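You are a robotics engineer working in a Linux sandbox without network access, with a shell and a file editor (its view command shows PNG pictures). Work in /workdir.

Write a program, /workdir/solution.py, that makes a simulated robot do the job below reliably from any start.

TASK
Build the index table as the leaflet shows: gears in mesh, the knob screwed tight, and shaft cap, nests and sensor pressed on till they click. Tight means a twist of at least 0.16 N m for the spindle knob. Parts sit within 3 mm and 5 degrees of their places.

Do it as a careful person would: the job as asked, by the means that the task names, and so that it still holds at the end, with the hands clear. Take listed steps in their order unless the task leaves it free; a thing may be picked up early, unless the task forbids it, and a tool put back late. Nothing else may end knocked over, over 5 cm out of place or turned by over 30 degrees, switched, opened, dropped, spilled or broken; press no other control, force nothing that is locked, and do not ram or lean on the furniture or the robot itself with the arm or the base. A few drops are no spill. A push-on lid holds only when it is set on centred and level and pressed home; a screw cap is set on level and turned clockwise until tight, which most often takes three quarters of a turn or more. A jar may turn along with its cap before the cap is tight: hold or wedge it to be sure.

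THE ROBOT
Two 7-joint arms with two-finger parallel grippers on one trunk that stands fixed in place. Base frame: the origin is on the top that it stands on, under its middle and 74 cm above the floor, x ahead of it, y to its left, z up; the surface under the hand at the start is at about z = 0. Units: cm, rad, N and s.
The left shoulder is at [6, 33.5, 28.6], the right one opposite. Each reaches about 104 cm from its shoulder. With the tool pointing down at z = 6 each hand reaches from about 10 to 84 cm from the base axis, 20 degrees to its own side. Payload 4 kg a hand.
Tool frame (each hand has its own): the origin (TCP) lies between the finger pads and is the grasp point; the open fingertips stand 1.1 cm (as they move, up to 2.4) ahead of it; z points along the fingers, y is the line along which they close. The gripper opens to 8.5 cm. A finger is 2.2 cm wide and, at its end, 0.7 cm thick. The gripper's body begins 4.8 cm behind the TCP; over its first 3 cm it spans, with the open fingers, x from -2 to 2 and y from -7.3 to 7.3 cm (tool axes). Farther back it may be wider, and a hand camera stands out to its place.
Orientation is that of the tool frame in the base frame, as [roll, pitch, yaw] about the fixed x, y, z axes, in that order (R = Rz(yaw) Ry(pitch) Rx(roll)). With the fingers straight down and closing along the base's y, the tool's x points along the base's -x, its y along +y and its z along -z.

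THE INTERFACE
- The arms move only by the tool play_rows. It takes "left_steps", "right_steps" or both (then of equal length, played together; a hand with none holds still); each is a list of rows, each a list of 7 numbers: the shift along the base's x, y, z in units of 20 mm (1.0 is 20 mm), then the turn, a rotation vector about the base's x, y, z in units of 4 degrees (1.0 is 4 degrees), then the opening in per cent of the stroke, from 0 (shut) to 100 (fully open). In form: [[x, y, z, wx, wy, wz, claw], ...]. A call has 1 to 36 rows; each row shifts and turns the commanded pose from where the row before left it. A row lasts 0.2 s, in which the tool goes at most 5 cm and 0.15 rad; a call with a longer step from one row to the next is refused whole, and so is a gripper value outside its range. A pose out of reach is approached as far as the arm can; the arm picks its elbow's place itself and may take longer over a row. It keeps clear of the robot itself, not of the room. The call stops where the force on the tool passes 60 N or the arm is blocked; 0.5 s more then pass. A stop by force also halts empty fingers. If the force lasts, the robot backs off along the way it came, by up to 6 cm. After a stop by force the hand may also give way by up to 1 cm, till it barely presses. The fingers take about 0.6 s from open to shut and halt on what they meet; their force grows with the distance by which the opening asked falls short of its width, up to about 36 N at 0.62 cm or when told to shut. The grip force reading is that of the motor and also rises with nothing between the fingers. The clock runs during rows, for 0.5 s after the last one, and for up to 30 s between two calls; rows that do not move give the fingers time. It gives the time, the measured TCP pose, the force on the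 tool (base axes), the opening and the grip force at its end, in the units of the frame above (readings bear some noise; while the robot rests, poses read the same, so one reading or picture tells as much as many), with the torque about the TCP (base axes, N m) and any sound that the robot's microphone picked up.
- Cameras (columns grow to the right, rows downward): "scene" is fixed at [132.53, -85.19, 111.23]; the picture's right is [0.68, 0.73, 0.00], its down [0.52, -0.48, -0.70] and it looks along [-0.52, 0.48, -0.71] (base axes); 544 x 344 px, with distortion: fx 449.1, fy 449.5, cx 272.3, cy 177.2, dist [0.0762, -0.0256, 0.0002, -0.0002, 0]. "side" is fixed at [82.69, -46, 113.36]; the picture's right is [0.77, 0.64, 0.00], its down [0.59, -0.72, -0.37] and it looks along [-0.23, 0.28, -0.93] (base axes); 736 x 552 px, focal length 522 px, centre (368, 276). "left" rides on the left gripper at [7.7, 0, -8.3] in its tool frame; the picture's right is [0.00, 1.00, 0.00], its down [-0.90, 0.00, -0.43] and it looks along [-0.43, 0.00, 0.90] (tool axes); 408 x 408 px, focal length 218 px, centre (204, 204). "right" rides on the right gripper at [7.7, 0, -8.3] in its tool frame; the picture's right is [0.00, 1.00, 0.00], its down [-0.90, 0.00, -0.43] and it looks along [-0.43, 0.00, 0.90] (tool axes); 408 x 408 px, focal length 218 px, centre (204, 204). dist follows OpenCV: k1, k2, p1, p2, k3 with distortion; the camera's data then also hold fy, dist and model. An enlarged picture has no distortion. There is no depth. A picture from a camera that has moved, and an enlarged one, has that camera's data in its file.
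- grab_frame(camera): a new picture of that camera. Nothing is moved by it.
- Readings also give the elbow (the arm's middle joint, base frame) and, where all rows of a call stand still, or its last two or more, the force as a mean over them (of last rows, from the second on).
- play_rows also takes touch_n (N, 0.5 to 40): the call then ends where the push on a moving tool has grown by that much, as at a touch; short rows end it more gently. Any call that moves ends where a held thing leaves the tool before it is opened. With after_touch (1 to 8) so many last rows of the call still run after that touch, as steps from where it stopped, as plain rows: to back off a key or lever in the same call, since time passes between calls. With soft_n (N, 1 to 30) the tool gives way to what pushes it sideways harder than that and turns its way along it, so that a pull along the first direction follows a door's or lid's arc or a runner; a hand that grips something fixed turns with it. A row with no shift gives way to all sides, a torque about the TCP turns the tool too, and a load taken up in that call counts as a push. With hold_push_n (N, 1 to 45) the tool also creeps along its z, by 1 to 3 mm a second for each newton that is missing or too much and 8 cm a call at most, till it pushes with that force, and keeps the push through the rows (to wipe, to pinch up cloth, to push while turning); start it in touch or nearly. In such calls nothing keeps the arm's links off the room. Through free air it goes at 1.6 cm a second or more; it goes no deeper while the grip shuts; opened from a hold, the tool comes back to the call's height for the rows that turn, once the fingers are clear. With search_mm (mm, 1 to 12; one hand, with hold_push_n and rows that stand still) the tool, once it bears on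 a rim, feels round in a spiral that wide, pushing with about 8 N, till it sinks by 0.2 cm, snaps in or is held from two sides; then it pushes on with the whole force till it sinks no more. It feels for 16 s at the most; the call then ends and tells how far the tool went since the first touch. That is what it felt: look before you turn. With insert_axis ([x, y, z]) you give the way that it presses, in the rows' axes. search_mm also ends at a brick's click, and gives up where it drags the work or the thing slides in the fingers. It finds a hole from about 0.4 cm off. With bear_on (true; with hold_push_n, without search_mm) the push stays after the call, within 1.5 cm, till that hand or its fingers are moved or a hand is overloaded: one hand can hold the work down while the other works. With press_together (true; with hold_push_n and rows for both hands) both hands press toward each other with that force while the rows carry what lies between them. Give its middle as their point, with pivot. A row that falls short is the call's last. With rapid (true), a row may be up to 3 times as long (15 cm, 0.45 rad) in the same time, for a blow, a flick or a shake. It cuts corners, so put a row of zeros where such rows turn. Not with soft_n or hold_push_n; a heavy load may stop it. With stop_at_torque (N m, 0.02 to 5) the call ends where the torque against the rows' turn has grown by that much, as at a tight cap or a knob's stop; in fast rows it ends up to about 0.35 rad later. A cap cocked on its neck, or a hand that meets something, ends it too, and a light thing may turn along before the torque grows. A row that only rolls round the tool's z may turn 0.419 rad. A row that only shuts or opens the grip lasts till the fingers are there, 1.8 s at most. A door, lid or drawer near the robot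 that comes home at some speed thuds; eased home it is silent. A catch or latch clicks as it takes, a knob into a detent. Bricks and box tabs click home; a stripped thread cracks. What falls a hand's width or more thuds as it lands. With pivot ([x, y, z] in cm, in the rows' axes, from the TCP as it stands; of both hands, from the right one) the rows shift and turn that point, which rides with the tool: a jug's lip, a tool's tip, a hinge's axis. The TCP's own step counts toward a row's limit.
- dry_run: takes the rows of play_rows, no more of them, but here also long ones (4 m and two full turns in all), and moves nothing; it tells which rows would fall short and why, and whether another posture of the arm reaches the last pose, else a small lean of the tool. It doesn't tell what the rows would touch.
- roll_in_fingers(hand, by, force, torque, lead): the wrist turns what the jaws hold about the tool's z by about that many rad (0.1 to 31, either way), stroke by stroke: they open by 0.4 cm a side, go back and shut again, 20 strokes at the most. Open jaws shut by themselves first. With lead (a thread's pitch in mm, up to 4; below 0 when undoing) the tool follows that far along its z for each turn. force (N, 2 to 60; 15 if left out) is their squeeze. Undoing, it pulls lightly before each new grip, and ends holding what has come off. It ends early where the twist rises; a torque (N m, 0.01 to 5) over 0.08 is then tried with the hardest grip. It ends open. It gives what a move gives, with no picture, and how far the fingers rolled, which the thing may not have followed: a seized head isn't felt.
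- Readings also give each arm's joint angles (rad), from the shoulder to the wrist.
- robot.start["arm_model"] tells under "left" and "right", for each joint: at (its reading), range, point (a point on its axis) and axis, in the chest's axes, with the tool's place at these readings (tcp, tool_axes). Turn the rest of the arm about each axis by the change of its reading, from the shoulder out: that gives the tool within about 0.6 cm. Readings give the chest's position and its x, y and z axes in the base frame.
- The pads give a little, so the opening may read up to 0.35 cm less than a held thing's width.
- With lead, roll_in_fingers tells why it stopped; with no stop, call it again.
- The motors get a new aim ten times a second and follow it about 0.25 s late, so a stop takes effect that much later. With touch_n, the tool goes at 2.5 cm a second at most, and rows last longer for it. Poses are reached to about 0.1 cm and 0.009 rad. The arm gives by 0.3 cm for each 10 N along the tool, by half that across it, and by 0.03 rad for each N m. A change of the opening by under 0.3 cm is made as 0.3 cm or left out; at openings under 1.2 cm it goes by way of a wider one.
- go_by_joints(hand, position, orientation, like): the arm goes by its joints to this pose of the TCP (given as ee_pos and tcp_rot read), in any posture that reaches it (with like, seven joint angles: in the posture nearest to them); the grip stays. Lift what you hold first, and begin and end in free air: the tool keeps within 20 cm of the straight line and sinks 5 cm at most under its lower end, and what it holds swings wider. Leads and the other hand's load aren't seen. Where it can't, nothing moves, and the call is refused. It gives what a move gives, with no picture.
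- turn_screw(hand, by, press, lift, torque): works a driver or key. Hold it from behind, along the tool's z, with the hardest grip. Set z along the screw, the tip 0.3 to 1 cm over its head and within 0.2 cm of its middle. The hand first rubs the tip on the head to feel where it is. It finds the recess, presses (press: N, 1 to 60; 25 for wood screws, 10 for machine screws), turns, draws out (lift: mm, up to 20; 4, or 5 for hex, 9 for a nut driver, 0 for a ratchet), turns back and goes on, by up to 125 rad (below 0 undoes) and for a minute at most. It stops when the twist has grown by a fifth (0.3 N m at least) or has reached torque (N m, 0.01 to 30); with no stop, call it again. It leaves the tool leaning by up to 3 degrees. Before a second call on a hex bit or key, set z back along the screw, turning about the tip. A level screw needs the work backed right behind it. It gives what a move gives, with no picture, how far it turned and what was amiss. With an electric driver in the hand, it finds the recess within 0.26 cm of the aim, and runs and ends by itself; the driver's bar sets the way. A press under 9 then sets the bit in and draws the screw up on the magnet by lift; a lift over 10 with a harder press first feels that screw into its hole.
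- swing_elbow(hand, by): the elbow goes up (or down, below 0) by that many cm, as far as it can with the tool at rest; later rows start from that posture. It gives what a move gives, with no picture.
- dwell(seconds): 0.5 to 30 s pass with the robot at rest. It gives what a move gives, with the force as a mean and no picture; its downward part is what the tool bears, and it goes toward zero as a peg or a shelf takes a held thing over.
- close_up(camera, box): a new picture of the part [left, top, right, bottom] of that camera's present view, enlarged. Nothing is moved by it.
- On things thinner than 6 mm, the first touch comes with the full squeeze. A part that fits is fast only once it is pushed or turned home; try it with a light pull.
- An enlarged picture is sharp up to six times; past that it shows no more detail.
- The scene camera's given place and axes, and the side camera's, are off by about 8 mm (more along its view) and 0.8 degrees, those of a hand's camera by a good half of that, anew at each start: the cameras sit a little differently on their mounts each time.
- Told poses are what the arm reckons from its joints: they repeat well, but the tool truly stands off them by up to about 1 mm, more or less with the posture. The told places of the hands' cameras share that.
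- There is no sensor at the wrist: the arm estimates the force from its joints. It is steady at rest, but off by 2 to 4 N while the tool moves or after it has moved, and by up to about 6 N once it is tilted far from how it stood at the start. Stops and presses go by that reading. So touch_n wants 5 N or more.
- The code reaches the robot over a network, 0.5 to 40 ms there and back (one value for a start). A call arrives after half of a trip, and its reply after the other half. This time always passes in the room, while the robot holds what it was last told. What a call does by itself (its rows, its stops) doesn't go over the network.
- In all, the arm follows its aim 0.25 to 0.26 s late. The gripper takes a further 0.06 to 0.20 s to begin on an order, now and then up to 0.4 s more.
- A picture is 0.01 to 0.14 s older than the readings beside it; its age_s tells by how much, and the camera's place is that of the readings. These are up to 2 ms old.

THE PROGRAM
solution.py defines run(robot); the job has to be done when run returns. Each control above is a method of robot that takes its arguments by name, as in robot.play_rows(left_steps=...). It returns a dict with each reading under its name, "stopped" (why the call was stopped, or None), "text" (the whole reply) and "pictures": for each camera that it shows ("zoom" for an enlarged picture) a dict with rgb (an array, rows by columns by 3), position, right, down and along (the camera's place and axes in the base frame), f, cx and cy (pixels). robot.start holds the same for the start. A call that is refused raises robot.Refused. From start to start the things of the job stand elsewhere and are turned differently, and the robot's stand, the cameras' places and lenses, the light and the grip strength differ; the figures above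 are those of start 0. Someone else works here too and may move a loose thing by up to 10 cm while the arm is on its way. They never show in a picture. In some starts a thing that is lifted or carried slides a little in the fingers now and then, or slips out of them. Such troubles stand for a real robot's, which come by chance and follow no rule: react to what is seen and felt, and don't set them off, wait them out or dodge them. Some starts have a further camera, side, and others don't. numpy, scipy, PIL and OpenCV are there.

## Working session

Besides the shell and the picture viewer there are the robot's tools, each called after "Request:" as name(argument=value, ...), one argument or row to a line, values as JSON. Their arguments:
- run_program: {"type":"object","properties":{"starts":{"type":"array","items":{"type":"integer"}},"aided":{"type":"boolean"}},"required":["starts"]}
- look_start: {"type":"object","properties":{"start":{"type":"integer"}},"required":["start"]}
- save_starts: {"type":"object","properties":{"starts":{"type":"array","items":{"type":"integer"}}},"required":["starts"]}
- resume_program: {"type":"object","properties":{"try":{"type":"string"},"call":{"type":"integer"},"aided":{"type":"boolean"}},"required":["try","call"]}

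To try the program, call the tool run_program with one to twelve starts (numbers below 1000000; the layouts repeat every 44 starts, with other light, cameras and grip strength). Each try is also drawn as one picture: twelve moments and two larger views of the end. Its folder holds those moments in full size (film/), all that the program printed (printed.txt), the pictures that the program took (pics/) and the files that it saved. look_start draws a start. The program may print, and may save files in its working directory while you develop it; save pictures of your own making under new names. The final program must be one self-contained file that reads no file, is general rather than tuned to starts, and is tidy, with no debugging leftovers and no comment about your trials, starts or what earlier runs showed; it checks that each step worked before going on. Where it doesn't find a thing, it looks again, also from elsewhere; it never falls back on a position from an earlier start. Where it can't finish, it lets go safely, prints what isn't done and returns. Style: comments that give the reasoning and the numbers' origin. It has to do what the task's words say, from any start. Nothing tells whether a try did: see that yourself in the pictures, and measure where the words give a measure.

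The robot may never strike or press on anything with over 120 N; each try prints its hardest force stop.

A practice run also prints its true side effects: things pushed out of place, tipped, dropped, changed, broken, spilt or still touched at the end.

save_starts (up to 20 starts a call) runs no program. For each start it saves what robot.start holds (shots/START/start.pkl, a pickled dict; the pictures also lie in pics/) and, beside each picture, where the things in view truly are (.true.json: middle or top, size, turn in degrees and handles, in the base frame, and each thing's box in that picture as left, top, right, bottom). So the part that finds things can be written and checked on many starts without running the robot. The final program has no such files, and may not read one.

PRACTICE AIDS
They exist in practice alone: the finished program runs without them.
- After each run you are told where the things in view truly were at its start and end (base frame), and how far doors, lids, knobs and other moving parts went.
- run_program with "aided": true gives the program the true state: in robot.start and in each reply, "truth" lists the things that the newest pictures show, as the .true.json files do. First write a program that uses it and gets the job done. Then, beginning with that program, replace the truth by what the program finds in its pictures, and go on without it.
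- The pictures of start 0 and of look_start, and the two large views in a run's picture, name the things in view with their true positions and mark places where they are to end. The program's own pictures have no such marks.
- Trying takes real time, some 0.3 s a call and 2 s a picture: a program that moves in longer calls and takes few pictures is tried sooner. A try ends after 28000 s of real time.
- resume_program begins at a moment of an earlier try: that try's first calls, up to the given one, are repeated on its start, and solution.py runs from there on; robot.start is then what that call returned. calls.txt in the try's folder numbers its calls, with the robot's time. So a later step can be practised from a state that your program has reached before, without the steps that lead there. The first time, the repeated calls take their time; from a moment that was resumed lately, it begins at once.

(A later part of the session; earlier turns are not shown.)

```bash
cd /workdir && sed -n 20,48p src/20_vision.py; cat src/30_body.py src/40_arm.py
```

```text
        self.mount(mount)
        # The offset of 6 grey levels keeps the grain of dark pixels from passing for colour.
        logs = np.log(cv2.GaussianBlur(self.smooth, (0, 0), 0.6) + 6)
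        tint = logs[..., ::2] - logs[..., 1:2]
        if bench_tint is None:
            # The bench top is the picture's main pale green: (-0.25, -0.16), give or take 0.15 of cast.
            lit = tint[logs[..., 1] > np.log(40)][::5]
            trials = grid(span(0.3, 0.02), span(0.3, 0.02)) + (-0.25, -0.16)
            counts = np.array([(norm(lit[::9] - trial) < 0.04).sum() for trial in trials])
            bench_tint = trials[np.argmax((counts + 1) * np.exp(-(norm(trials - trials.mean(0)) / 0.2) ** 2))]
        self.bench_tint, self.tint = bench_tint, tint - bench_tint

    def balance(self, bench_pixels):
        offset = np.median(self.tint[bench_pixels], 0)
        self.bench_tint, self.tint = self.bench_tint + offset, self.tint - offset

    def mount(self, mount):
        self.pose = self.told * Pose(mount[:3], Rotation.from_rotvec(mount[3:]).as_matrix())

    def _bulge(self, plane):
        r2 = np.minimum((plane ** 2).sum(-1, keepdims=True), 1.5)
        return 1 + self.radial[0] * r2 + self.radial[1] * r2 ** 2

    def pixel(self, points):
        local = (points - self.pose.at) @ self.pose.axes
        plane = local[..., :2] / np.maximum(local[..., 2:], 1e-3)
        return (plane * self._bulge(plane) if any(self.radial) else plane) * self.focal + self.centre

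    def ray(self, pixels):
# ---------------------------------------------------------------- the robot's shape and reach

CAMERA = Pose(np.array([7.7, 0.0, -8.3]), np.array([[0, 1, 0], [-0.9026, 0, -0.4304], [-0.4304, 0, 0.9026]]).T)
FULL_GAP = 8.5

# The trunk as balls (x, y, z, radius): its foot, the clamp on it and the pole that leans back.
TRUNK = np.array([(0, 0, 2.2, 5.5), (0, 0, 6, 5.0), *((x, 0, 11, 3.8) for x in (0, -4, -8)),
                  *((x, y, 10.8, 2.0) for x in (3.7, 6.2) for y in (-1.3, 1.3)),
                  *((-0.29 * (z - 12), 0, z, 3.2) for z in range(14, 90, 4))], float)

# The arm as (link, height with the arm stretched upright, radius); the joints' housings are the thick spots.
ARM_BALLS = np.array([(0, 3, 4.3), (0, 8, 5.2), (0, 13, 5.0), (0, 18, 5.2), (0, 23, 6.2), (0, 28.6, 7.4),
                      (1, 35, 6.8), (1, 42, 5.8), (2, 49.6, 5.2), (2, 57, 5.8), (2, 64, 6.8), (2, 70.7, 7.6),
                      (3, 77, 6.6), (3, 84, 5.2), (4, 91.5, 4.6), (4, 97, 5.4), (4, 102.1, 6.4),
                      (5, 107, 5.4), (5, 112, 4.2), (6, 116.5, 4.2), (6, 121, 4.2), (6, 124.5, 3.9)])
COLUMN, FOREARM, WRIST = 7, 14, 17      # where these begin among the balls; the column all but stands still


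def tip_ahead(gap):
    """How far the fingertips stand ahead of the TCP: they swing on links 5.7 long, from 1.1 ahead
    when open to 2.4 when shut."""
    return 1.1 + 0.93 * (np.sqrt(5.7 ** 2 - (gap / 2 - 0.5) ** 2) - 4.3)


def hand_balls(gap):
    """The hand in the tool's frame: the wrist's module, the camera and the fingers' links, which
    are the first twelve, then the pads."""
    tip, half = tip_ahead(gap), gap / 2
    balls = [(5.6, y, -15.3, 2.3) for y in (-3, 0, 3)] + [(8.6, 0, -9.8, 2.4)]
    for side in (1, -1):
        balls += [(0, side * 3.6, -7.5, 2.5), (0, side * (3.2 + 0.5 * half), tip - 7.4, 2.1),
                  (0, side * (2.0 + 0.8 * half), tip - 5.4, 2.0), (0, side * (half + 1.3), tip - 3.6, 1.6)]
    for side, x in grid((1, -1), (-0.7, 0, 0.7)):
        balls += [(x, side * (half + 0.9), tip - back, 0.8) for back in (2.4, 1.5)]
        balls += [(x, side * (half + 0.4), tip - 0.45, 0.45)]
    return np.array(balls)


class Chain:
    """An arm's kinematics, from the told model turned back to all joints at 0."""

    def __init__(self, start, side):
        model = start["arm_model"][side]
        chest = Pose(np.array(start["chest position"], float), np.array(start["chest axes"], float).T)
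        self.axis = np.array(model["axis"]) @ chest.axes.T
        self.axis /= norm(self.axis)[:, None]
        self.point, self.limits = chest(model["point"]), np.array(model["range"])
        turns, shifts = (part[0] for part in self.links(-np.array([model["at"]])))
        self.axis = np.einsum("kij,kj->ki", turns, self.axis)
        self.point = np.einsum("kij,kj->ki", turns, self.point) + shifts
        self.tool = Pose(shifts[6], turns[6]) * chest * Pose(np.array(model["tcp"]), np.array(model["tool_axes"]).T)
        self.shoulder = np.r_[self.point[0, :2], self.point[1, 2]]

    def links(self, joints):
        turn, shift, turns, shifts = np.eye(3)[None], np.zeros((1, 3)), [], []
        for axis, point, angle in zip(self.axis, self.point, joints.T):
            own = spin(axis, angle)
            shift = shift + np.einsum("nij,nj->ni", turn, point - own @ point)
            turn = turn @ own
            turns.append(turn)
            shifts.append(shift)
        return np.stack(turns, 1), np.stack(shifts, 1)

    def forward(self, joints):
        turns, shifts = self.links(np.atleast_2d(joints))
        return turns[:, 6] @ self.tool.at + shifts[:, 6], turns[:, 6] @ self.tool.axes

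    def inverse(self, places, axes):
        """Joints for tool poses, and which poses are in reach. The third joint is kept at 0, so
        the elbow stands straight above the line from shoulder to wrist: clear of things on the
        bench and of the walls. A closed form, then Newton steps for the links' small offsets."""
        places, axes = np.broadcast_arrays(np.reshape(places, (-1, 3, 1)), np.reshape(axes, (-1, 3, 3)))
        places = places[..., 0]
        upper, fore = np.diff(self.point[[1, 3, 5], 2])
        wrist = places - (self.tool.at[2] - self.point[5, 2]) * axes[:, :, 2] - self.shoulder
        q = np.zeros((len(wrist), 7))
        bend = ((wrist ** 2).sum(1) - upper ** 2 - fore ** 2) / (2 * upper * fore)
        q[:, 0] = np.arctan2(wrist[:, 1], wrist[:, 0])
        q[:, 3] = np.arccos(np.clip(bend, -1, 0.99))
        q[:, 1] = (np.arctan2(norm(wrist[:, :2]), wrist[:, 2])
                   - np.arctan2(fore * np.sin(q[:, 3]), upper + fore * np.cos(q[:, 3])))
        rest = (spin(UP, q[:, 0]) @ spin((0, 1, 0), q[:, 1] + q[:, 3])).transpose(0, 2, 1) @ axes @ self.tool.axes.T
        way = np.where(rest[:, 0, 2] >= 0, 1, -1)
        q[:, 4] = np.arctan2(way * rest[:, 1, 2], way * rest[:, 0, 2])
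        q[:, 5] = way * np.arccos(np.clip(rest[:, 2, 2], -1, 1))
        q[:, 6] = np.arctan2(way * rest[:, 2, 1], -way * rest[:, 2, 0])
        q *= np.sign(self.axis[:, 1] + self.axis[:, 2])
        for _ in range(4):
            turns, shifts = self.links(q)
            tip = turns[:, 6] @ self.tool.at + shifts[:, 6]
            left = axes @ (turns[:, 6] @ self.tool.axes).transpose(0, 2, 1)
            error = np.c_[places - tip, 15 * (left - left.transpose(0, 2, 1))[:, (2, 0, 1), (1, 2, 0)]]
            about = np.einsum("nkij,kj->nki", turns, self.axis)
            through = np.einsum("nkij,kj->nki", turns, self.point) + shifts
            effect = np.concatenate([np.cross(about, tip[:, None] - through), 30 * about], 2)
            effect[:, 2] = 0
            step = effect @ np.linalg.solve(effect.transpose(0, 2, 1) @ effect + 0.5 * np.eye(6), error[..., None])
            q += np.clip(step[..., 0], -0.3, 0.3)
        # A nearly straight elbow or wrist makes small tool moves into large joint moves.
        usable = (self.slack(q) > 0.08) & (q[:, 3] > 0.3) & ((np.abs(q[:, 5]) > 0.2) | (np.abs(q[:, 4]) < 0.5))
        return q, (norm(error) < 0.1) & usable

    def slack(self, joints):
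        return np.minimum(joints - self.limits[:, 0], self.limits[:, 1] - joints).min(-1)

    def balls(self, joints, in_tool):
        """Balls round the arm, and those given in the tool's frame, for each set of joints."""
        turns, shifts = self.links(np.atleast_2d(joints))
        link = np.r_[ARM_BALLS[:, 0].astype(int), np.full(len(in_tool), 6)]
        upright = np.vstack([self.point[0] * (1, 1, 0) + ARM_BALLS[:, 1:2] * UP, self.tool(in_tool[:, :3])])
        centres = np.einsum("nkij,kj->nki", turns[:, link], upright) + shifts[:, link]
        radii = np.broadcast_to(np.r_[ARM_BALLS[:, 2], in_tool[:, 3]], centres.shape[:2])
        return np.dstack([centres, radii])


# ---------------------------------------------------------------- the bench and the arms

TALLEST = 5.2       # no loose part, seen or not, is taller
HOVER = 9.0         # the hand travels at least so far above where it takes a part
HAND_ROOM, LINK_ROOM = 2.5, 0.8     # kept free on the way; the balls round the links are generous already
SWIVEL = 2.3        # with the last joint turned further, the arm swings its elbow out to spare it
GUARD = 0.9         # the robot's own guard keeps the hands this much farther off the arms' columns


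class Bench:
    """What stands where."""

    def __init__(self, plate, leaflet):
        self.plate, self.leaflet, self.loose, self.built = plate, leaflet, [], []
        self.wanted = None      # the kind whose turn it is; only that is looked for lying any way up
        self.squeeze = 0.0      # by how much the hand may cut into the balls round it, which are up to 0.6 too wide

    def loose_of(self, kind):
        return [part for part in self.loose if part.kind is kind]

    def forget(self, part):
        self.loose = [other for other in self.loose if other is not part]

    def solids(self):
        return [placed_solid(s, self.plate) for s in PLATE_SOLIDS + WALLS] + [placed_solid(LEAFLET_SOLID, self.leaflet)]

    def distance(self, points, gripped=None):
        """From the points to the nearest thing on the bench, or to a wall. What of a gripped part
        and of the post in it fits between the fingers doesn't count."""
        posts = [(*self.plate((x, y, 0))[:2], radius, top) for x, y, radius, top in PLATE_POSTS]
        posts = np.array(posts + [post for part in self.loose + self.built for post in part.posts()])
        if gripped:
            wide = posts[:, 2] > gripped.kind.width / 2 + 0.15
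            posts = posts[(wide & (not gripped.tilt)) | (norm(posts[:, :2] - gripped.middle[:2]) > 0.5)]
        aside = norm(points[..., None, :2] - posts[:, :2]) - posts[:, 2]
        above = points[..., 2:] - posts[:, 3]
        nearest = np.hypot(np.maximum(aside, 0), np.maximum(above, 0)).min(-1)
        for solid in self.solids():
            nearest = np.minimum(nearest, (points @ solid[:, :3].T - solid[:, 3]).max(-1))
        return nearest

    def inset(self, points):
        """How far the points lie inside the bench's outline."""
        local = self.plate.inverse()(points)[..., :2]
        return np.minimum(local - BENCH_LOW, BENCH_HIGH - local).min(-1)


def between(balls, others):
    """The least distance of each ball from the other balls."""
    centres = balls[..., :3]
    squared = (centres ** 2).sum(-1)[..., None] - 2 * centres @ others[:, :3].T + (others[:, :3] ** 2).sum(-1)
    return (np.sqrt(np.maximum(squared, 0)) - balls[..., 3:] - others[:, 3]).min(-1)


@dataclass
class Stand:
    """A tool pose to work at, and the step from it back into free air."""
    pose: Pose
    rise: np.ndarray

    def backed(self, share=1.0):
        return self.pose.moved(share * self.rise)


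class Link:
    """The robot's controls, and the newest readings that they gave."""

    def __init__(self, robot):
        self.robot, self.now, self.snaps = robot, robot.start, 0

    def call(self, control, **arguments):
        try:
            self.now = {**self.now, **getattr(self.robot, control)(**arguments)}
        except self.robot.Refused as refusal:
            raise Refusal(f"{control} was refused: {refusal}") from None
        self.snaps += bool(re.search("heard:.*(snap|click)", self.now["text"]))
        if "out of reach" in self.now["text"]:
            self.now["stopped"] = self.now["stopped"] or "out of reach"
        return self.now


class Arm:
    def __init__(self, link, side):
        self.link, self.side, self.chain = link, side, Chain(link.now, side)
        self.bench = self.other = None
        self.aim, self.opening = self.pose, FULL_GAP        # as last ordered
        self.held = None                # a part, with its pose in the tool's frame
        self.mount = np.zeros(6)        # the correction of the camera's told place
        self.plate = None               # the plate as this arm measured it
        self.bench_tint = self.rest = None
        self.stand = None               # where it is at work, if not in free air
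        self.failures = []              # tool poses at which it was stopped or got nowhere

    def reading(self, name):
        return np.array(self.link.now[f"{self.side}_{name}"], float)

    @property
    def pose(self):
        return Pose(self.reading("ee_pos"), Rotation.from_euler("xyz", self.reading("tcp_rot")).as_matrix())

    @property
    def joints(self):
        return self.reading("joint angles")

    @property
    def gap(self):
        return float(self.reading("finger_gap"))

    def holds(self):
        """The pads give by up to 0.35, so a held part reads that much narrower at most."""
        return -0.6 < self.gap - self.held.kind.width < 0.4

    def in_tool(self):
        return np.vstack([hand_balls(self.gap)] + ([self.held.balls()] if self.held else []))

    def balls(self):
        return self.chain.balls(self.joints, self.in_tool())[0]

    def balls_at_rest(self):
        if self.rest is None:
            return self.balls()[:COLUMN]
        return self.chain.balls(self.chain.inverse(self.rest.at, self.rest.axes)[0], hand_balls(FULL_GAP)[:12])[0]

    # -------- what is in reach

    def clearance(self, joints, in_tool, floor, gripped=None, other=None):
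        """For each set of joints the least room round the hand, and that round the arm's links.
        Unless its balls are given, the other arm is taken to be at rest."""
        other = self.other.balls_at_rest() if other is None else other
        others, rooms = np.vstack([TRUNK, other[:COLUMN] + (0, 0, 0, GUARD), other[COLUMN:]]), []
        for batch in np.array_split(joints, len(joints) // 100 + 1):
            balls = self.chain.balls(batch, in_tool)
            room = np.minimum(self.bench.distance(balls[..., :3], gripped), balls[..., 2] - floor) - balls[..., 3]
            room = np.minimum(room, between(balls, others) - 0.5)
            own = between(balls[:, FOREARM:], balls[0, :COLUMN - 1]) - 0.5 - GUARD
            room[:, FOREARM:] = np.minimum(room[:, FOREARM:], own)
            rooms.append(np.c_[room[:, WRIST:].min(1), room[:, COLUMN:WRIST].min(1)])
        return np.vstack(rooms)

    def rate(self, places, axes, rises, gaps, gripped=None):
        """How good it is to work at each of these tool poses, coming straight from its rise, with
        the fingers at any of the gaps: the room, less a cost for strained joints and for an earlier
        failure there; -inf if it can't, or has failed there twice."""
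        places, axes, rises = np.broadcast_arrays(*(np.reshape(each, (-1, 3, width))
                                                    for each, width in ((places, 1), (axes, 3), (rises, 1))))
        failed = np.zeros(len(places))
        for pose in self.failures:
            failed += (norm(places[..., 0] - pose.at) < 2) & ((axes * pose.axes).sum((1, 2)) > 1 + 2 * np.cos(0.4))
        worth, live = np.full(len(places), -np.inf), np.flatnonzero(failed < 2)
        hand = np.vstack([hand_balls(gap) for gap in gaps])
        room, strain = np.full(len(places), 2.5), np.zeros(len(places))
        for share in (0, 1, 0.15, 0.4, 0.7) if rises.any() else (0,):
            if not len(live):
                return worth
            joints, fine = self.chain.inverse((places + share * rises)[live, :, 0], axes[live])
            fine &= np.abs(joints[:, 6]) < SWIVEL
            live, joints = live[fine], joints[fine]
            if len(live):
                # The fingertips may go down to the bench; all else keeps off it.
                free = self.clearance(joints, hand, -2.0, gripped)
                low = (self.chain.balls(joints, hand_balls(gaps[-1])[:12]) @ (0, 0, 1, -1))[:, COLUMN:].min(1)
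                room[live] = np.minimum(room[live], free.min(1))
                # Strained are a straight elbow, a joint near its end, and an arm swung round behind the trunk.
                tight = np.maximum([0.7 - joints[:, 3], 0.4 - self.chain.slack(joints), np.abs(joints[:, 0]) - 1.9], 0).sum(0)
                strain[live] = np.maximum(strain[live], 3 * tight + 0.1 * joints[:, 6] ** 2)
                live = live[(free + self.bench.squeeze > (0.1, LINK_ROOM)).all(1) & (low > 0.3)]
        worth[live] = (room - strain - 2 * failed)[live]
        return worth

    # -------- moving

    def play(self, poses, **options):
        """One row to each pose; gives why the move was stopped, if it was. Rows count from the
        ordered pose, so that is kept track of; where the tool gave way or stopped, it is read."""
        rows, last = [], self.aim
        for pose in poses:
            turn = Rotation.from_matrix(pose.axes @ last.axes.T).as_rotvec()
            rows.append([*map(float, (pose.at - last.at) / 2), *map(float, np.degrees(turn) / 4),
                         float(100 * self.opening / FULL_GAP)])
            last = pose
        stopped = self.link.call("play_rows", **{f"{self.side}_steps": rows}, **options)["stopped"]
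        self.aim = self.pose if stopped or "hold_push_n" in options else last
        return stopped

    def line(self, goal, step=3.0, **options):
        shift, turn = goal.at - self.aim.at, Rotation.from_matrix(goal.axes @ self.aim.axes.T).as_rotvec()
        count = min(int(max(norm(shift) / step, norm(turn) / 0.13)) + 1, 36)
        return self.play([self.aim.moved(shift * k / count, turn * k / count) for k in range(1, count + 1)], **options)

    def set_gap(self, gap):
        self.opening = min(gap, FULL_GAP)
        self.play([self.aim])

    def sweep(self, a, b):
        """Postures along the straight way between two, so close that no ball can skip a thing."""
        return np.linspace(a, b, int(np.abs(b - a) @ (25, 25, 15, 20, 10, 10, 4)) + 2)

    def route(self, goal):
        """Postures that lead to the goal with room all round: straight, or else through a web of
        random postures whose legs are tested only when the shortest way wants them."""
        ends, random = np.array([self.joints, goal]), np.random.default_rng(0)
        room = partial(self.clearance, in_tool=self.in_tool(), floor=TALLEST, other=self.other.balls())
        at_ends = room(ends) - 0.3

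        def clear(joints):
            """An end may be cramped; the room asked for grows with the way from it."""
            away = np.abs(joints[:, None] - ends)[..., :6].max(-1, keepdims=True)
            return (room(joints) > np.minimum((at_ends + growth * away).min(1), (HAND_ROOM, LINK_ROOM))).all(1)

        for count, growth in ((0, 6), (150, 6), (400, 3), (900, 0)):
            nodes = np.vstack([ends, self.waypoints(ends, count, random)])
            nodes = nodes[clear(nodes)]
            free = lru_cache(None)(lambda a, b: clear(self.sweep(nodes[a], nodes[b])).all())
            if free(0, 1):
                return [goal]
            # Long legs cost extra, as they are seldom free; starting and stopping costs as much as 0.3 rad.
            moves = np.abs(nodes[:, None] - nodes)[..., :6].max(-1)
            cost = 0.3 + moves + 0.5 * moves ** 2
            for _ in range(count):
                before, way = dijkstra(cost, indices=1, return_predecessors=True)[1], [0]
                while before[way[-1]] >= 0:
                    way.append(before[way[-1]])
                if way[-1] != 1:
                    break
                blocked = next((leg for leg in zip(way, way[1:]) if not free(*leg)), None)
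                if not blocked:
                    short = [0]
                    while short[-1] != 1:
                        short.append(next(k for k in way[::-1] if free(short[-1], k)))
                    return nodes[short[1:]]
                cost[blocked] = cost[blocked[::-1]] = np.inf
        raise Cramped(f"the {self.side} arm finds no free way")

    def waypoints(self, ends, count, random):
        """Random postures near or between the ends, and folded ones with the fingers down, which
        pass over the leaflet and stay off the walls."""
        nodes = ends[0] + np.clip(random.uniform(-0.5, 1.5, (count, 1)), 0, 1) * (ends[1] - ends[0])
        nodes += random.uniform(0.1, 0.7, (count, 1)) * random.normal(size=(count, 7)) * (0.8, 0.7, 0, 0.8, 0.3, 0.6, 0.3)
        folded = nodes[::2]
        folded[:, 1], folded[:, 3] = random.uniform((-0.6, 0.8), (0.6, 2.3), (len(folded), 2)).T
        folded[:, 4], folded[:, 5] = 0.3 * folded[:, 4], np.pi - folded[:, 1] - folded[:, 3]
        usable = (self.chain.slack(nodes) > 0.15) & (nodes[:, 3] > 0.5) & (np.abs(nodes[:, 6]) < SWIVEL)
        return nodes[usable] * (1, 1, 0, 1, 1, 1, 1)

    def swing(self, joints, splits=2):
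        """Straight to a posture. The robot refuses a wide arc, but takes it in halves."""
        place, axes = (values[0] for values in self.chain.forward(joints))
        try:
            stopped = self.link.call("go_by_joints", hand=self.side, position=place.tolist(), like=joints.tolist(),
                                     orientation=Rotation.from_matrix(axes).as_euler("xyz").tolist())["stopped"]
        except Refusal:
            if not splits:
                raise
            self.swing((self.joints + joints) / 2, splits - 1)
            return self.swing(joints, splits - 1)
        self.aim = self.pose
        if stopped:
            raise Trouble(f"the {self.side} arm was stopped on its way: {stopped}")

    def travel(self, goal):
        """To a tool pose in free air. It goes by joints, since rows let the elbow wander."""
        joints, fine = self.chain.inverse(goal.at, goal.axes)
        if not fine[0]:
            raise Cramped(f"the {self.side} arm can't reach there")
        for posture in self.route(joints[0]):
            self.swing(posture)

    def approach(self, stand):
        try:
            self.travel(stand.backed())
        except Cramped:
            self.failures += [stand.pose] * 2
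            raise
        self.stand = stand

    def fail(self, trouble):
        """Gives up at this stand, which makes others more likely to be chosen."""
        self.failures.append(self.stand.pose)
        raise Trouble(trouble)

    def back_out(self):
        """Back into free air, in the line along which it came."""
        if self.stand:
            rise = self.stand.rise
            if self.line(self.aim.moved(rise * (self.stand.backed().at[2] - self.aim.at[2]) / rise[2]), 2.0):
                raise Trouble(f"the {self.side} hand was stopped on its way up")
            self.stand = None

    def choose_rest(self):
        """Folded up beside its own column, where it is least in the other arm's way."""
        headings, heights = grid(span(2.6, 0.2), (24, 38, 46)).T
        places = self.chain.shoulder * (1, 1, 0) + np.c_[30 * np.cos(headings), 30 * np.sin(headings), heights]
        axes = fingers_down(headings + np.pi)
        joints, fine = self.chain.inverse(places, axes)
        lack = np.maximum((HAND_ROOM + 1, LINK_ROOM) - self.clearance(joints, hand_balls(FULL_GAP), TALLEST), 0)
        outward = np.sign(self.chain.shoulder[1]) * 1.2
        best = np.argmin(np.where(fine, np.abs(headings - outward) + 0.01 * heights + 10 * lack.sum(1), np.inf))
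        self.rest = Pose(places[best], axes[best])

    def park(self):
        if norm(self.pose.at - self.rest.at) > 2:
            self.travel(self.rest)

    # -------- looking

    def camera(self, pose=None):
        return (pose or self.pose) * CAMERA

    def view(self, picture):
        hidden = [TRUNK + (0, 0, 0, 0.5), self.other.balls() + (0, 0, 0, 0.5),
                  self.chain.balls(self.joints, hand_balls(self.gap))[0]]
        return View(picture, self.mount, np.vstack(hidden), self.bench.solids(), self.bench_tint)

    def look(self):
        return self.view(self.link.call("grab_frame", camera=self.side)["pictures"][self.side])

    def zoom(self, point, radius):
        """An enlarged picture of what lies within the radius of a point."""
        wide = self.link.robot.start["pictures"][self.side]
        size, local = len(wide["rgb"]), self.camera().inverse()(point)
        depth = max(local[2], 1.0)
        half = np.clip(wide["f"] * radius / depth, size / 12, size / 2)     # sharp up to six times
        middle = np.clip(local[:2] / depth * wide["f"] + (wide["cx"], wide["cy"]), half, size - half)
        corners = [int(round(value)) for value in (*(middle - half), *(middle + half))]
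        return self.view(self.link.call("close_up", camera=self.side, box=corners)["pictures"]["zoom"])
```

```bash
cd /workdir && cat src/50_look.py
```

```text
# ---------------------------------------------------------------- measuring and searching

def calibration_stands(arm):
    """Three poses over the spindle, as far turned from each other as can be, and one a step aside."""
    plate = arm.bench.plate
    toward = (arm.chain.shoulder - plate.at) * (1, 1, 0)
    toward /= norm(toward)
    headings = np.arctan2(toward[1], toward[0]) + span(2.2, 0.1)
    stands = []
    for back in (0, 4, 8, 12, 16):
        place = plate.at + back * toward + 18 * UP
        free = headings[arm.rate(place, fingers_down(headings), 0 * UP, [FULL_GAP]) > -1]
        if len(free) and np.ptp(free) > 2:
            stands = [Pose(place, fingers_down(heading)) for heading in free[[0, len(free) // 2, -1]]]
            break
    if not stands:
        raise Trouble(f"the {arm.side} hand can't get over the plate")
    stands.sort(key=lambda pose: arm.chain.inverse(pose.at, pose.axes)[0][0, 6] * -arm.joints[6])
    steps = 9 * ring(1, 0)[:, 0] + 4 * UP
    worth = arm.rate(stands[-1].at + steps, stands[-1].axes, 0 * UP, [FULL_GAP]) + 0.02 * steps @ stands[-1].axes[:, 0]
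    return stands + [stands[-1].moved(steps[worth.argmax()])] * int(worth.max() > -np.inf)


def calibrate(arm):
    """Measures the plate and the camera's mount together. Turning the hand about its own axis
    moves the mount's error round the plate, which stays."""
    plate = arm.bench.plate
    sightings = []

    def misfit(values):
        errors = []
        for view, points, pixels in sightings:
            view.mount(values[:6])
            errors.append((view.pixel(arm.bench.plate.moved(values[6:9], values[9:])(points)) - pixels).ravel())
        # A camera sits within about 0.4 and 0.008 of its told place, the bench within 0.1 of level 0.
        return np.r_[np.concatenate(errors), 2 * values / (0.4, 0.4, 0.4, 0.008, 0.008, 0.008, 3, 3, 0.05, 0.002, 0.002, 0.1)]

    def sight(view, wire, pose):
        if view.support(wire, pose) > SURE:
            placed = placed_wire(wire, pose)
            shown = view.shown(placed)
            sightings.append((view, wire[shown, 0], view.pixel(placed[shown, 0])))
            return True
        return False

    good = 0
    for stand in calibration_stands(arm):
        arm.travel(stand)
        view = arm.zoom(plate((1.5, 0, PLATE_TOP)), 15)
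        view.solids = []        # the plate's rough place must not hide its true edges
        pose = match_plate(view, plate)
        if not sight(view, PLATE_WIRE, pose):
            continue
        view = arm.zoom(pose(SPINDLE_TOP * UP), 2.5)
        wire = np.vstack([SPINDLE_WIRE, flanks(0.595, 8.0, 10.3, pose.inverse()(view.pose.at))])
        pose = view.search(wire, [pose], 0.4, 0.02)
        good += sight(view, wire, view.refine(wire, pose, (0.1, 0.1, *[FIXED] * 4)))
        fit = least_squares(misfit, np.zeros(12), x_scale="jac")
        arm.mount, plate = fit.x[:6], arm.bench.plate.moved(fit.x[6:9], fit.x[9:])
    if good < 3:
        raise Trouble(f"the {arm.side} camera doesn't make out the plate")
    arm.plate = plate


def open_bench(view, bench):
    """The pixels in which bare bench or a new part is to be expected."""
    known = [part.balls() for part in bench.loose + bench.built]
    spindle = [[*bench.plate((0, 0, z)), 1.0] for z in range(3, 13)]
    solids = [solid + (0, 0, 0, 0.5) for solid in bench.solids()]
    pixels = grid(*map(np.arange, view.size[::-1]))[:, ::-1]
    on_bench = bench.inset(view.ground(pixels, 0)).reshape(view.size[::-1]) > 1
    return on_bench & view.open_pixels(0, np.vstack([view.balls, spindle, *known]) + (0, 0, 0, 0.35), solids)


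def blobs(view, clear):
    """Coloured patches among the clear pixels, the widest first: colour, pixel, width in cm."""
    found, block = [], np.ones((3, 3))
    for colour in dict.fromkeys(kind.colour for kind in KINDS):
        # Closing joins up a ring's glints, opening drops the fringes along other things' edges.
        mask = cv2.morphologyEx((view.coloured(colour) & clear).astype(np.uint8), cv2.MORPH_CLOSE, block)
        _, _, stats, centres = cv2.connectedComponentsWithStats(cv2.morphologyEx(mask, cv2.MORPH_OPEN, block))
        for (left, top, wide, high, area), centre in zip(stats[1:], centres[1:]):
            scale = view.scale(view.ground(centre, 1.0))
            if area > max(0.8 * scale ** 2, 0.2 * max(wide, high) ** 2):    # the cap covers 2.5 square cm
                found.append((colour, np.array([left + wide / 2, top + high / 2]) - 0.5, max(wide, high) / scale))
    return sorted(found, key=lambda blob: -blob[2])


def identify(arm, view, colour, pixel, width):
    """The part that a blob of a wide picture shows, from an enlarged one; None if none fits."""
    kinds = [kind for kind in KINDS if kind.colour == colour and 0.9 * kind.radius < width < 4 * kind.radius + 3]
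    if not kinds:
        return None
    close = arm.zoom(view.ground(pixel, 1.0), 1.2 * max(kind.radius + kind.height / 2 for kind in kinds) + 1)
    best, found = SURE, None
    for kind in kinds:
        guesses = [(0.0, 0.0, 0.8 * kind.body[0][1])]
        if kind is arm.bench.wanted and kind.under is not None:
            guesses += [(0.0, UPSIDE_DOWN, 0.8 * kind.height)] + [(k * np.pi / 3, ON_SIDE, kind.radius) for k in range(6)]
        for yaw, tilt, level in guesses:
            guess = Part(kind, kind.resting(view.ground(pixel, level) * (1, 1, 0), yaw, tilt))
            part, fit = match_part(close, guess, 1.0 + 0.3 * kind.radius + 0.3 * kind.height * bool(tilt))
            if fit - 0.05 * bool(tilt) > best:
                best, found = fit - 0.05 * bool(tilt), part
    return found


def take_stock(arm):
    """Brings the list of loose parts up to date with a wide picture, which it gives back."""
    view, bench = arm.look(), arm.bench
    clear = open_bench(view, bench)
    if clear.mean() > 0.05:
        view.balance(clear)
        arm.bench_tint = view.bench_tint
    for part in bench.loose:
        if view.sees(part.face()).all() and view.sample(view.coloured("bench"), part.face()).mean() > 0.7:
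            bench.forget(part)
    for colour, pixel, width in blobs(view, open_bench(view, bench)):
        spot = view.ground(pixel, 1.0)
        if any(norm((spot - part.middle)[:2]) < part.kind.radius for part in bench.loose):
            continue
        part = identify(arm, view, colour, pixel, width)
        if part:
            bench.loose = [p for p in bench.loose if norm(p.spot - part.spot) > p.kind.radius] + [part]
    return view


def visible(camera, points, balls, solids):
    """Which points a hand camera shows well: off the picture's rim, near and not too flat."""
    local, rays = camera.inverse()(points), points - camera.at
    good = (np.abs(local[:, :2]).max(1) < 0.85 * local[:, 2]) & (norm(rays) < 62) & (-rays[:, 2] > 0.6 * norm(rays))
    good[good] = in_sight(camera.at, points[good], balls, solids)
    return good


def best_lookout(arm, cells, worth, random):
    """Among random poses the one from which the arm's camera shows the most of the cells' worth."""
    count, bench = 250, arm.bench
    target = cells[random.choice(len(cells), count, p=worth / worth.sum())]
    places = target + random.normal(size=(count, 3)) * (14, 14, 0) + random.uniform(20, 40, (count, 1)) * UP
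    toward = arm.chain.shoulder - places
    headings = np.arctan2(toward[:, 1], toward[:, 0]) + random.uniform(-1.5, 1.5, count)
    axes = fingers_down(headings, random.uniform(-0.9, 0.3, count))
    joints, fine = arm.chain.inverse(places, axes)
    fine &= (arm.clearance(joints, arm.in_tool(), TALLEST) > (HAND_ROOM + 1, LINK_ROOM)).all(1)
    fine &= np.abs(joints[:, 6]) < SWIVEL
    fixed, solids, best = np.vstack([TRUNK, arm.other.balls_at_rest()]), bench.solids(), (0.0, None)
    for k in np.flatnonzero(fine):
        pose = Pose(places[k], axes[k])
        balls = np.vstack([fixed, arm.chain.balls(joints[k], hand_balls(arm.gap))[0]]) + (0, 0, 0, 1)
        gain = worth[visible(arm.camera(pose), cells, balls, solids)].sum()
        gain /= 4 + np.abs(joints[k] - arm.joints).max()
        if gain > best[0]:
            best = (gain, pose)
    return best
```

```bash
cd /workdir && sed -n 1,250p src/60_job.py
```

```text
# ---------------------------------------------------------------- the job

OPEN_BY = 1.1                   # the gap beyond a part's width; hand and part are each known to 0.15
PAD = 1.1                       # half a finger's width
CARRY = SPINDLE_TOP + 4.5       # the height of a part's foot over the plate
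BEARING_DROP = 2.0              # the palm would meet the spindle, so the bearing slides the last bit
SEATED = 0.3                    # a part that is caught on its post stands at least 0.7 too high
PUSH_FITS = (CAP, NEST, SENSOR)
LEANS = sorted(np.arange(-7, 6) * 0.16, key=abs)    # beyond these the camera or the wrist meets the bench
TRIES = 14                      # a part that lies upside down and far off takes four


def gaps(kind):
    return [kind.width, kind.width + OPEN_BY]


def tips_back(part, lean):
    """Whether a fallen part, taken with this lean, can be put down a quarter turn further."""
    return bool(part.tilt) and min(LEANS) <= lean - np.sign(lean) * ON_SIDE <= max(LEANS) and lean != 0


def grasps(part, lean=0.0, count=48):
    """Tool poses that take a part by its sides, low down, for headings all round; a leaning pad
    takes it by its lowest corner. On the small gear they put two teeth on each pad. On a fallen
    part the pads stay within its foot and its side, so that it can be set down on either."""
    kind, dip, level = part.kind, PAD * np.sin(lean), PAD * np.cos(lean)
    if part.tilt == ON_SIDE:
        headings = part.pose.yaw + np.pi * (lean > 0) + np.array([0] if tips_back(part, lean) else [0, np.pi])
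        axes = fingers_down(headings, lean)
        tips = part.pose((kind.floor + 0.2 + level) * UP) - min(level, kind.radius - 0.2 - abs(dip)) * UP
    else:
        count = SMALL_TEETH if kind is SMALL_GEAR else count
        axes = fingers_down(part.pose.yaw + 2 * np.pi * np.arange(count) / count, lean)
        ahead = np.sign(lean) * min(abs(dip), kind.radius - 0.2 - level) if tips_back(part, lean) else dip
        tips = part.spot + ahead * np.cross(axes[:, :, 1], UP) + (kind.floor + 0.25 + abs(dip)) * UP
    return tips - tip_ahead(kind.width) * axes[:, :, 2], axes


def best_stand(arm, part, lean=0.0, slant=0.0, count=48):
    """The best of these grasps and its worth. The hand comes from above, and slant from behind."""
    places, axes = grasps(part, lean, count)
    rises = HOVER * UP - slant * np.cross(axes[:, :, 1], UP)
    worth = arm.rate(places, axes, rises, gaps(part.kind), part)
    best = worth.argmax()
    return worth[best], Stand(Pose(places[best], axes[best]), rises[best])


class Job:
    def __init__(self, robot):
        self.link = Link(robot)
        self.arms = left, right = [Arm(self.link, side) for side in ("left", "right")]
        left.other, right.other = right, left
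        self.random = np.random.default_rng(0)
        self.bench = self.active = None
        self.turn = 0.0         # of the large gear, from the plate's axes
        self.lost_at = None     # where a part last went missing

    def use(self, arm):
        """Only one arm works at a time; the other waits out of its way."""
        if arm is not self.active:
            arm.other.park()
            self.active = arm
        return arm

    def find_bench(self):
        balls = np.vstack([TRUNK] + [arm.balls() for arm in self.arms])
        views = [View(picture, balls=balls + (0, 0, 0, 0.4 if name in ("left", "right") else 1.0))
                 for name, picture in self.link.now["pictures"].items()]
        plate, _ = find_plate(views)
        leaflet, _ = find_leaflet(views, plate)
        self.bench, self.lost_at = Bench(plate, leaflet), plate.at
        for arm in self.arms:
            arm.bench = self.bench
        for arm in self.arms:
            arm.choose_rest()

    def calibrate(self):
        """An arm that fails in this can still fetch parts for the other."""
        for arm in 2 * sorted(self.arms, key=lambda arm: norm(arm.pose.at - self.bench.plate.at)):
            try:
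                if not arm.plate:
                    calibrate(self.use(arm))
                    self.bench.plate = Pose.flat(*arm.plate.at[:2], 0, arm.plate.yaw)
            except Trouble as trouble:
                report(trouble)

    def missing(self, kinds):
        known = [part.kind for part in self.bench.loose + self.bench.built]
        return any(known.count(kind) < kind.count for kind in kinds)

    def search(self, kinds):
        """Looks over the bench, place by place, till no part of these kinds is missing."""
        plate = self.bench.plate
        cells = plate(grid(*(np.arange(low + 2, high, 3.0) for low, high in zip(BENCH_LOW, BENCH_HIGH)), [1.0]))
        cells = cells[self.bench.distance(cells) > 1]
        # Parts lie within reach of the work; one that was moved or has fallen is seldom over 15 from there.
        worth = np.exp(-(norm(cells - plate.at) / 45) ** 2)
        worth += 10 * (len(kinds) == 1) * np.exp(-(norm((cells - self.lost_at)[:, :2]) / 15) ** 2)
        for _ in range(14):
            if not self.missing(kinds):
                return
            view = take_stock(self.active)
            if not self.missing(kinds):
                return
            # A cell counts as seen if a part on it would show whole; a second look is still worth a little.
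            around = [visible(view.pose, cells + step, view.balls, view.solids) for step in ring(2.0, 0)[::12, 0]]
            worth[np.all(around, 0)] *= 0.03
            choices = [(*best_lookout(arm, cells, worth, self.random), arm) for arm in self.arms]
            _, pose, arm = max(choices, key=lambda choice: choice[0] * (1.5 if choice[2] is self.active else 1))
            try:
                if pose:
                    self.use(arm).travel(pose)
            except Trouble as trouble:
                report(trouble)

    # -------- choosing

    def seat_ratings(self, seat):
        """The least lean with which an arm gets to the seat, and for each such arm how well it can
        set the part on with each of the grasps. The knob is rolled about the fingers, so they can't lean."""
        kind = seat.kind
        for lean in LEANS[:1 if kind is KNOB else 5]:
            ratings = {}
            for arm in (arm for arm in self.arms if arm.plate):
                part = Part(kind, arm.plate * seat.pose.moved(BEARING_DROP * (kind is BEARING) * UP))
                worth = arm.rate(*grasps(part, lean), (CARRY - part.pose.at[2]) * UP, gaps(kind), part)
                if worth.max() > -np.inf:
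                    ratings[arm] = worth
            if ratings:
                return lean, ratings
        raise Cramped(f"no arm reaches the place of the {kind.name}")

    def direct_plan(self, kind, lean, ratings):
        """The best arm, upright part, grasp and turn of the part at its seat."""
        best = (-np.inf, None)
        for (arm, at_seat), part in product(ratings.items(), self.bench.loose_of(kind)):
            if part.tilt:
                continue
            places, axes = grasps(part, lean)
            taking = arm.rate(places, axes, HOVER * UP, gaps(kind), part)
            turns = 2 * np.pi * np.arange(len(axes)) / len(axes)
            fits = np.abs(wrap(turns[:, None] - turns, kind.period or turns[1])) < 0.01
            worth = np.where(fits, taking[:, None] + at_seat, -np.inf) + (arm is self.active)
            i, j = np.unravel_index(worth.argmax(), worth.shape)
            if worth[i, j] > best[0]:
                best = (worth[i, j], (arm, part, Stand(Pose(places[i], axes[i]), HOVER * UP), turns[j] - turns[i]))
        return best[1]

    def free_spot(self, arm, held, lean, takers):
        """A stand that puts a held part down with this lean: near the hand, with room for the fingers
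        all round, and where one of the takers can take it straight from above, or tip it back."""
        bench, kind = self.bench, held.kind
        spots = bench.plate(grid(*(np.arange(low, high, 3.0) for low, high in zip(BENCH_LOW, BENCH_HIGH)), [0.0]))
        room = np.minimum(bench.distance(spots), bench.inset(spots)) - max(kind.radius + 1.5, kind.reach + 1, 5)
        for pose in arm.failures:
            room[norm(spots - pose.at) < 12] = 0
        feet = np.array([np.zeros(2)] + [each.chain.shoulder[:2] for each in self.arms])
        away = norm(spots[:, None, :2] - feet)
        reach = away[:, [1 + self.arms.index(taker) for taker in takers]]
        usable = (room > 0) & (away.min(1) > 12 + kind.radius) & ((reach > 28) & (reach < 64)).any(1)
        cost = 0.03 * norm(spots - arm.pose.at) + 0.02 * norm(spots - bench.plate.at) - 0.4 * np.minimum(room, 4)
        axes = fingers_down(np.arange(12) * np.pi / 6, lean)
        under = np.array([Part(kind, Pose(0 * UP, each) * held.pose).spot for each in axes])
        for k in sorted(np.flatnonzero(usable), key=cost.__getitem__)[:150]:
            worth = arm.rate(spots[k] - under, axes, HOVER * UP, gaps(kind))
            stand = Stand(Pose((spots[k] - under)[worth.argmax()], axes[worth.argmax()]), HOVER * UP)
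            part = Part(kind, stand.pose * held.pose)
            onward = product(self.arms, (0.8, -0.8)) if part.tilt else product(takers, [0.0])
            if worth.max() > 0 and any(best_stand(taker, part, lean, count=6)[0] > 0 for taker, lean in onward):
                return stand
        return None

    def moving_plan(self, kind, takers):
        """An arm, part, grasp and free spot that bring a part of this kind within the takers' reach,
        or else within the easy reach of the arm itself. A fallen part is tipped back by a quarter
        turn if that can be done where it lies. Coming at a slant gets under the trunk's clamp."""
        def plan(arm, part, grasp, lean, takers):
            held = Part(kind, grasp.pose.inverse() * part.pose)
            spot = self.free_spot(arm, held, lean - np.sign(lean) * ON_SIDE * tips_back(part, lean), takers)
            return spot and (arm, part, grasp, spot)

        options = []
        for slant, lean, arm, part in product((0, 7, -7), LEANS, self.arms, self.bench.loose_of(kind)):
            worth, grasp = best_stand(arm, part, lean, slant)
            good = worth > 1.5 and (not part.tilt or tips_back(part, lean)) and plan(arm, part, grasp, lean, takers)
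            if good:
                return good
            if worth > -np.inf:
                options.append((worth - 0.7 * abs(lean) + 4 * tips_back(part, lean), arm, part, grasp, lean))
        options.sort(key=lambda option: -option[0])
        for (_, arm, part, grasp, lean), own in product(options[:6], (False, True)):
            good = plan(arm, part, grasp, lean, [arm] if own else takers)
            if good:
                return good
        raise Cramped(f"no arm can take the {kind.name}")

    # -------- handling

    def take(self, arm, part, grasp):
        """Looks at the part once more from above it, since it may have been moved, and picks it up."""
        kind, held, self.lost_at = part.kind, grasp.pose.inverse() * part.pose, part.spot
        self.use(arm).set_gap(kind.width + OPEN_BY)
        arm.approach(grasp)
        take_stock(arm)
        seen, fit = match_part(arm.zoom(part.middle, kind.radius + kind.height / 2 + 1), part, 0.8)
        if fit < SURE - 0.05 or part not in self.bench.loose:
            self.bench.forget(part)
            raise Trouble(f"the {kind.name} isn't where it was")
        period = 2 * np.pi if part.tilt == ON_SIDE else kind.period * (not part.tilt)
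        turned = wrap(seen.pose.yaw - part.pose.yaw, period) if period else 0.0
        part.pose = kind.resting(seen.spot, part.pose.yaw + turned, part.tilt)
        grasp.pose = part.pose * held.inverse()
        if abs(turned) > 0.1 or arm.rate(grasp.pose.at, grasp.pose.axes, grasp.rise, gaps(kind), part)[0] == -np.inf:
            raise Trouble(f"the {kind.name} has to be taken another way")
        if arm.line(grasp.pose, 0.5, touch_n=10):
            arm.fail(f"the hand was stopped at the {kind.name}")
        self.bench.forget(part)
        arm.set_gap(0)
        arm.held = Part(kind, arm.pose.inverse() * part.pose)
        arm.held.pose.at[1] = 0         # the fingers centre it
        if not arm.holds():
            arm.fail(f"the fingers didn't get the {kind.name}")
        arm.back_out()

    def let_go(self, arm):
        kind, arm.held = arm.held.kind, None
        arm.set_gap(kind.width + OPEN_BY)
        arm.back_out()

    def put_down(self, arm, spot):
        """It may have slid by 1 in the fingers, so the bench is felt for."""
        arm.approach(spot)
        if not arm.line(spot.backed(0.25), 0.5, touch_n=10):
            arm.line(spot.backed(-0.03), 0.25, touch_n=6)
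        part = Part(arm.held.kind, arm.pose * arm.held.pose)
        if not arm.holds() or part.spot[2] > 1.5:
            arm.fail(f"the {part.kind.name} didn't get down to the bench")
        self.bench.loose.append(Part(part.kind, part.kind.resting(part.spot * (1, 1, 0), part.pose.yaw, part.tilt)))
        self.let_go(arm)

    def check_hold(self, arm):
        """Measures how the part sits in the fingers: it may have slid or tipped on the way."""
        kind = arm.held.kind
        pose, fit = match_held(arm.zoom(arm.pose(arm.held.middle), kind.radius + kind.height / 2 + 0.7), arm.pose, arm.held)
        if fit < SURE - 0.1:        # the hand's shadow lies on it
            arm.fail(f"the {kind.name} can't be made out in the fingers")
        tipped, arm.held.pose = np.arccos(min(pose.axes[:, 2] @ arm.held.pose.axes[:, 2], 1)), pose
        # The knob is rolled about the tool's own axis, so it has to be on that.
        if tipped > 0.12 or kind is KNOB and norm(pose(np.outer((0, kind.height), UP))[:, :2]).max() > 0.2:
            raise Trouble(f"the {kind.name} sits askew in the fingers")
```

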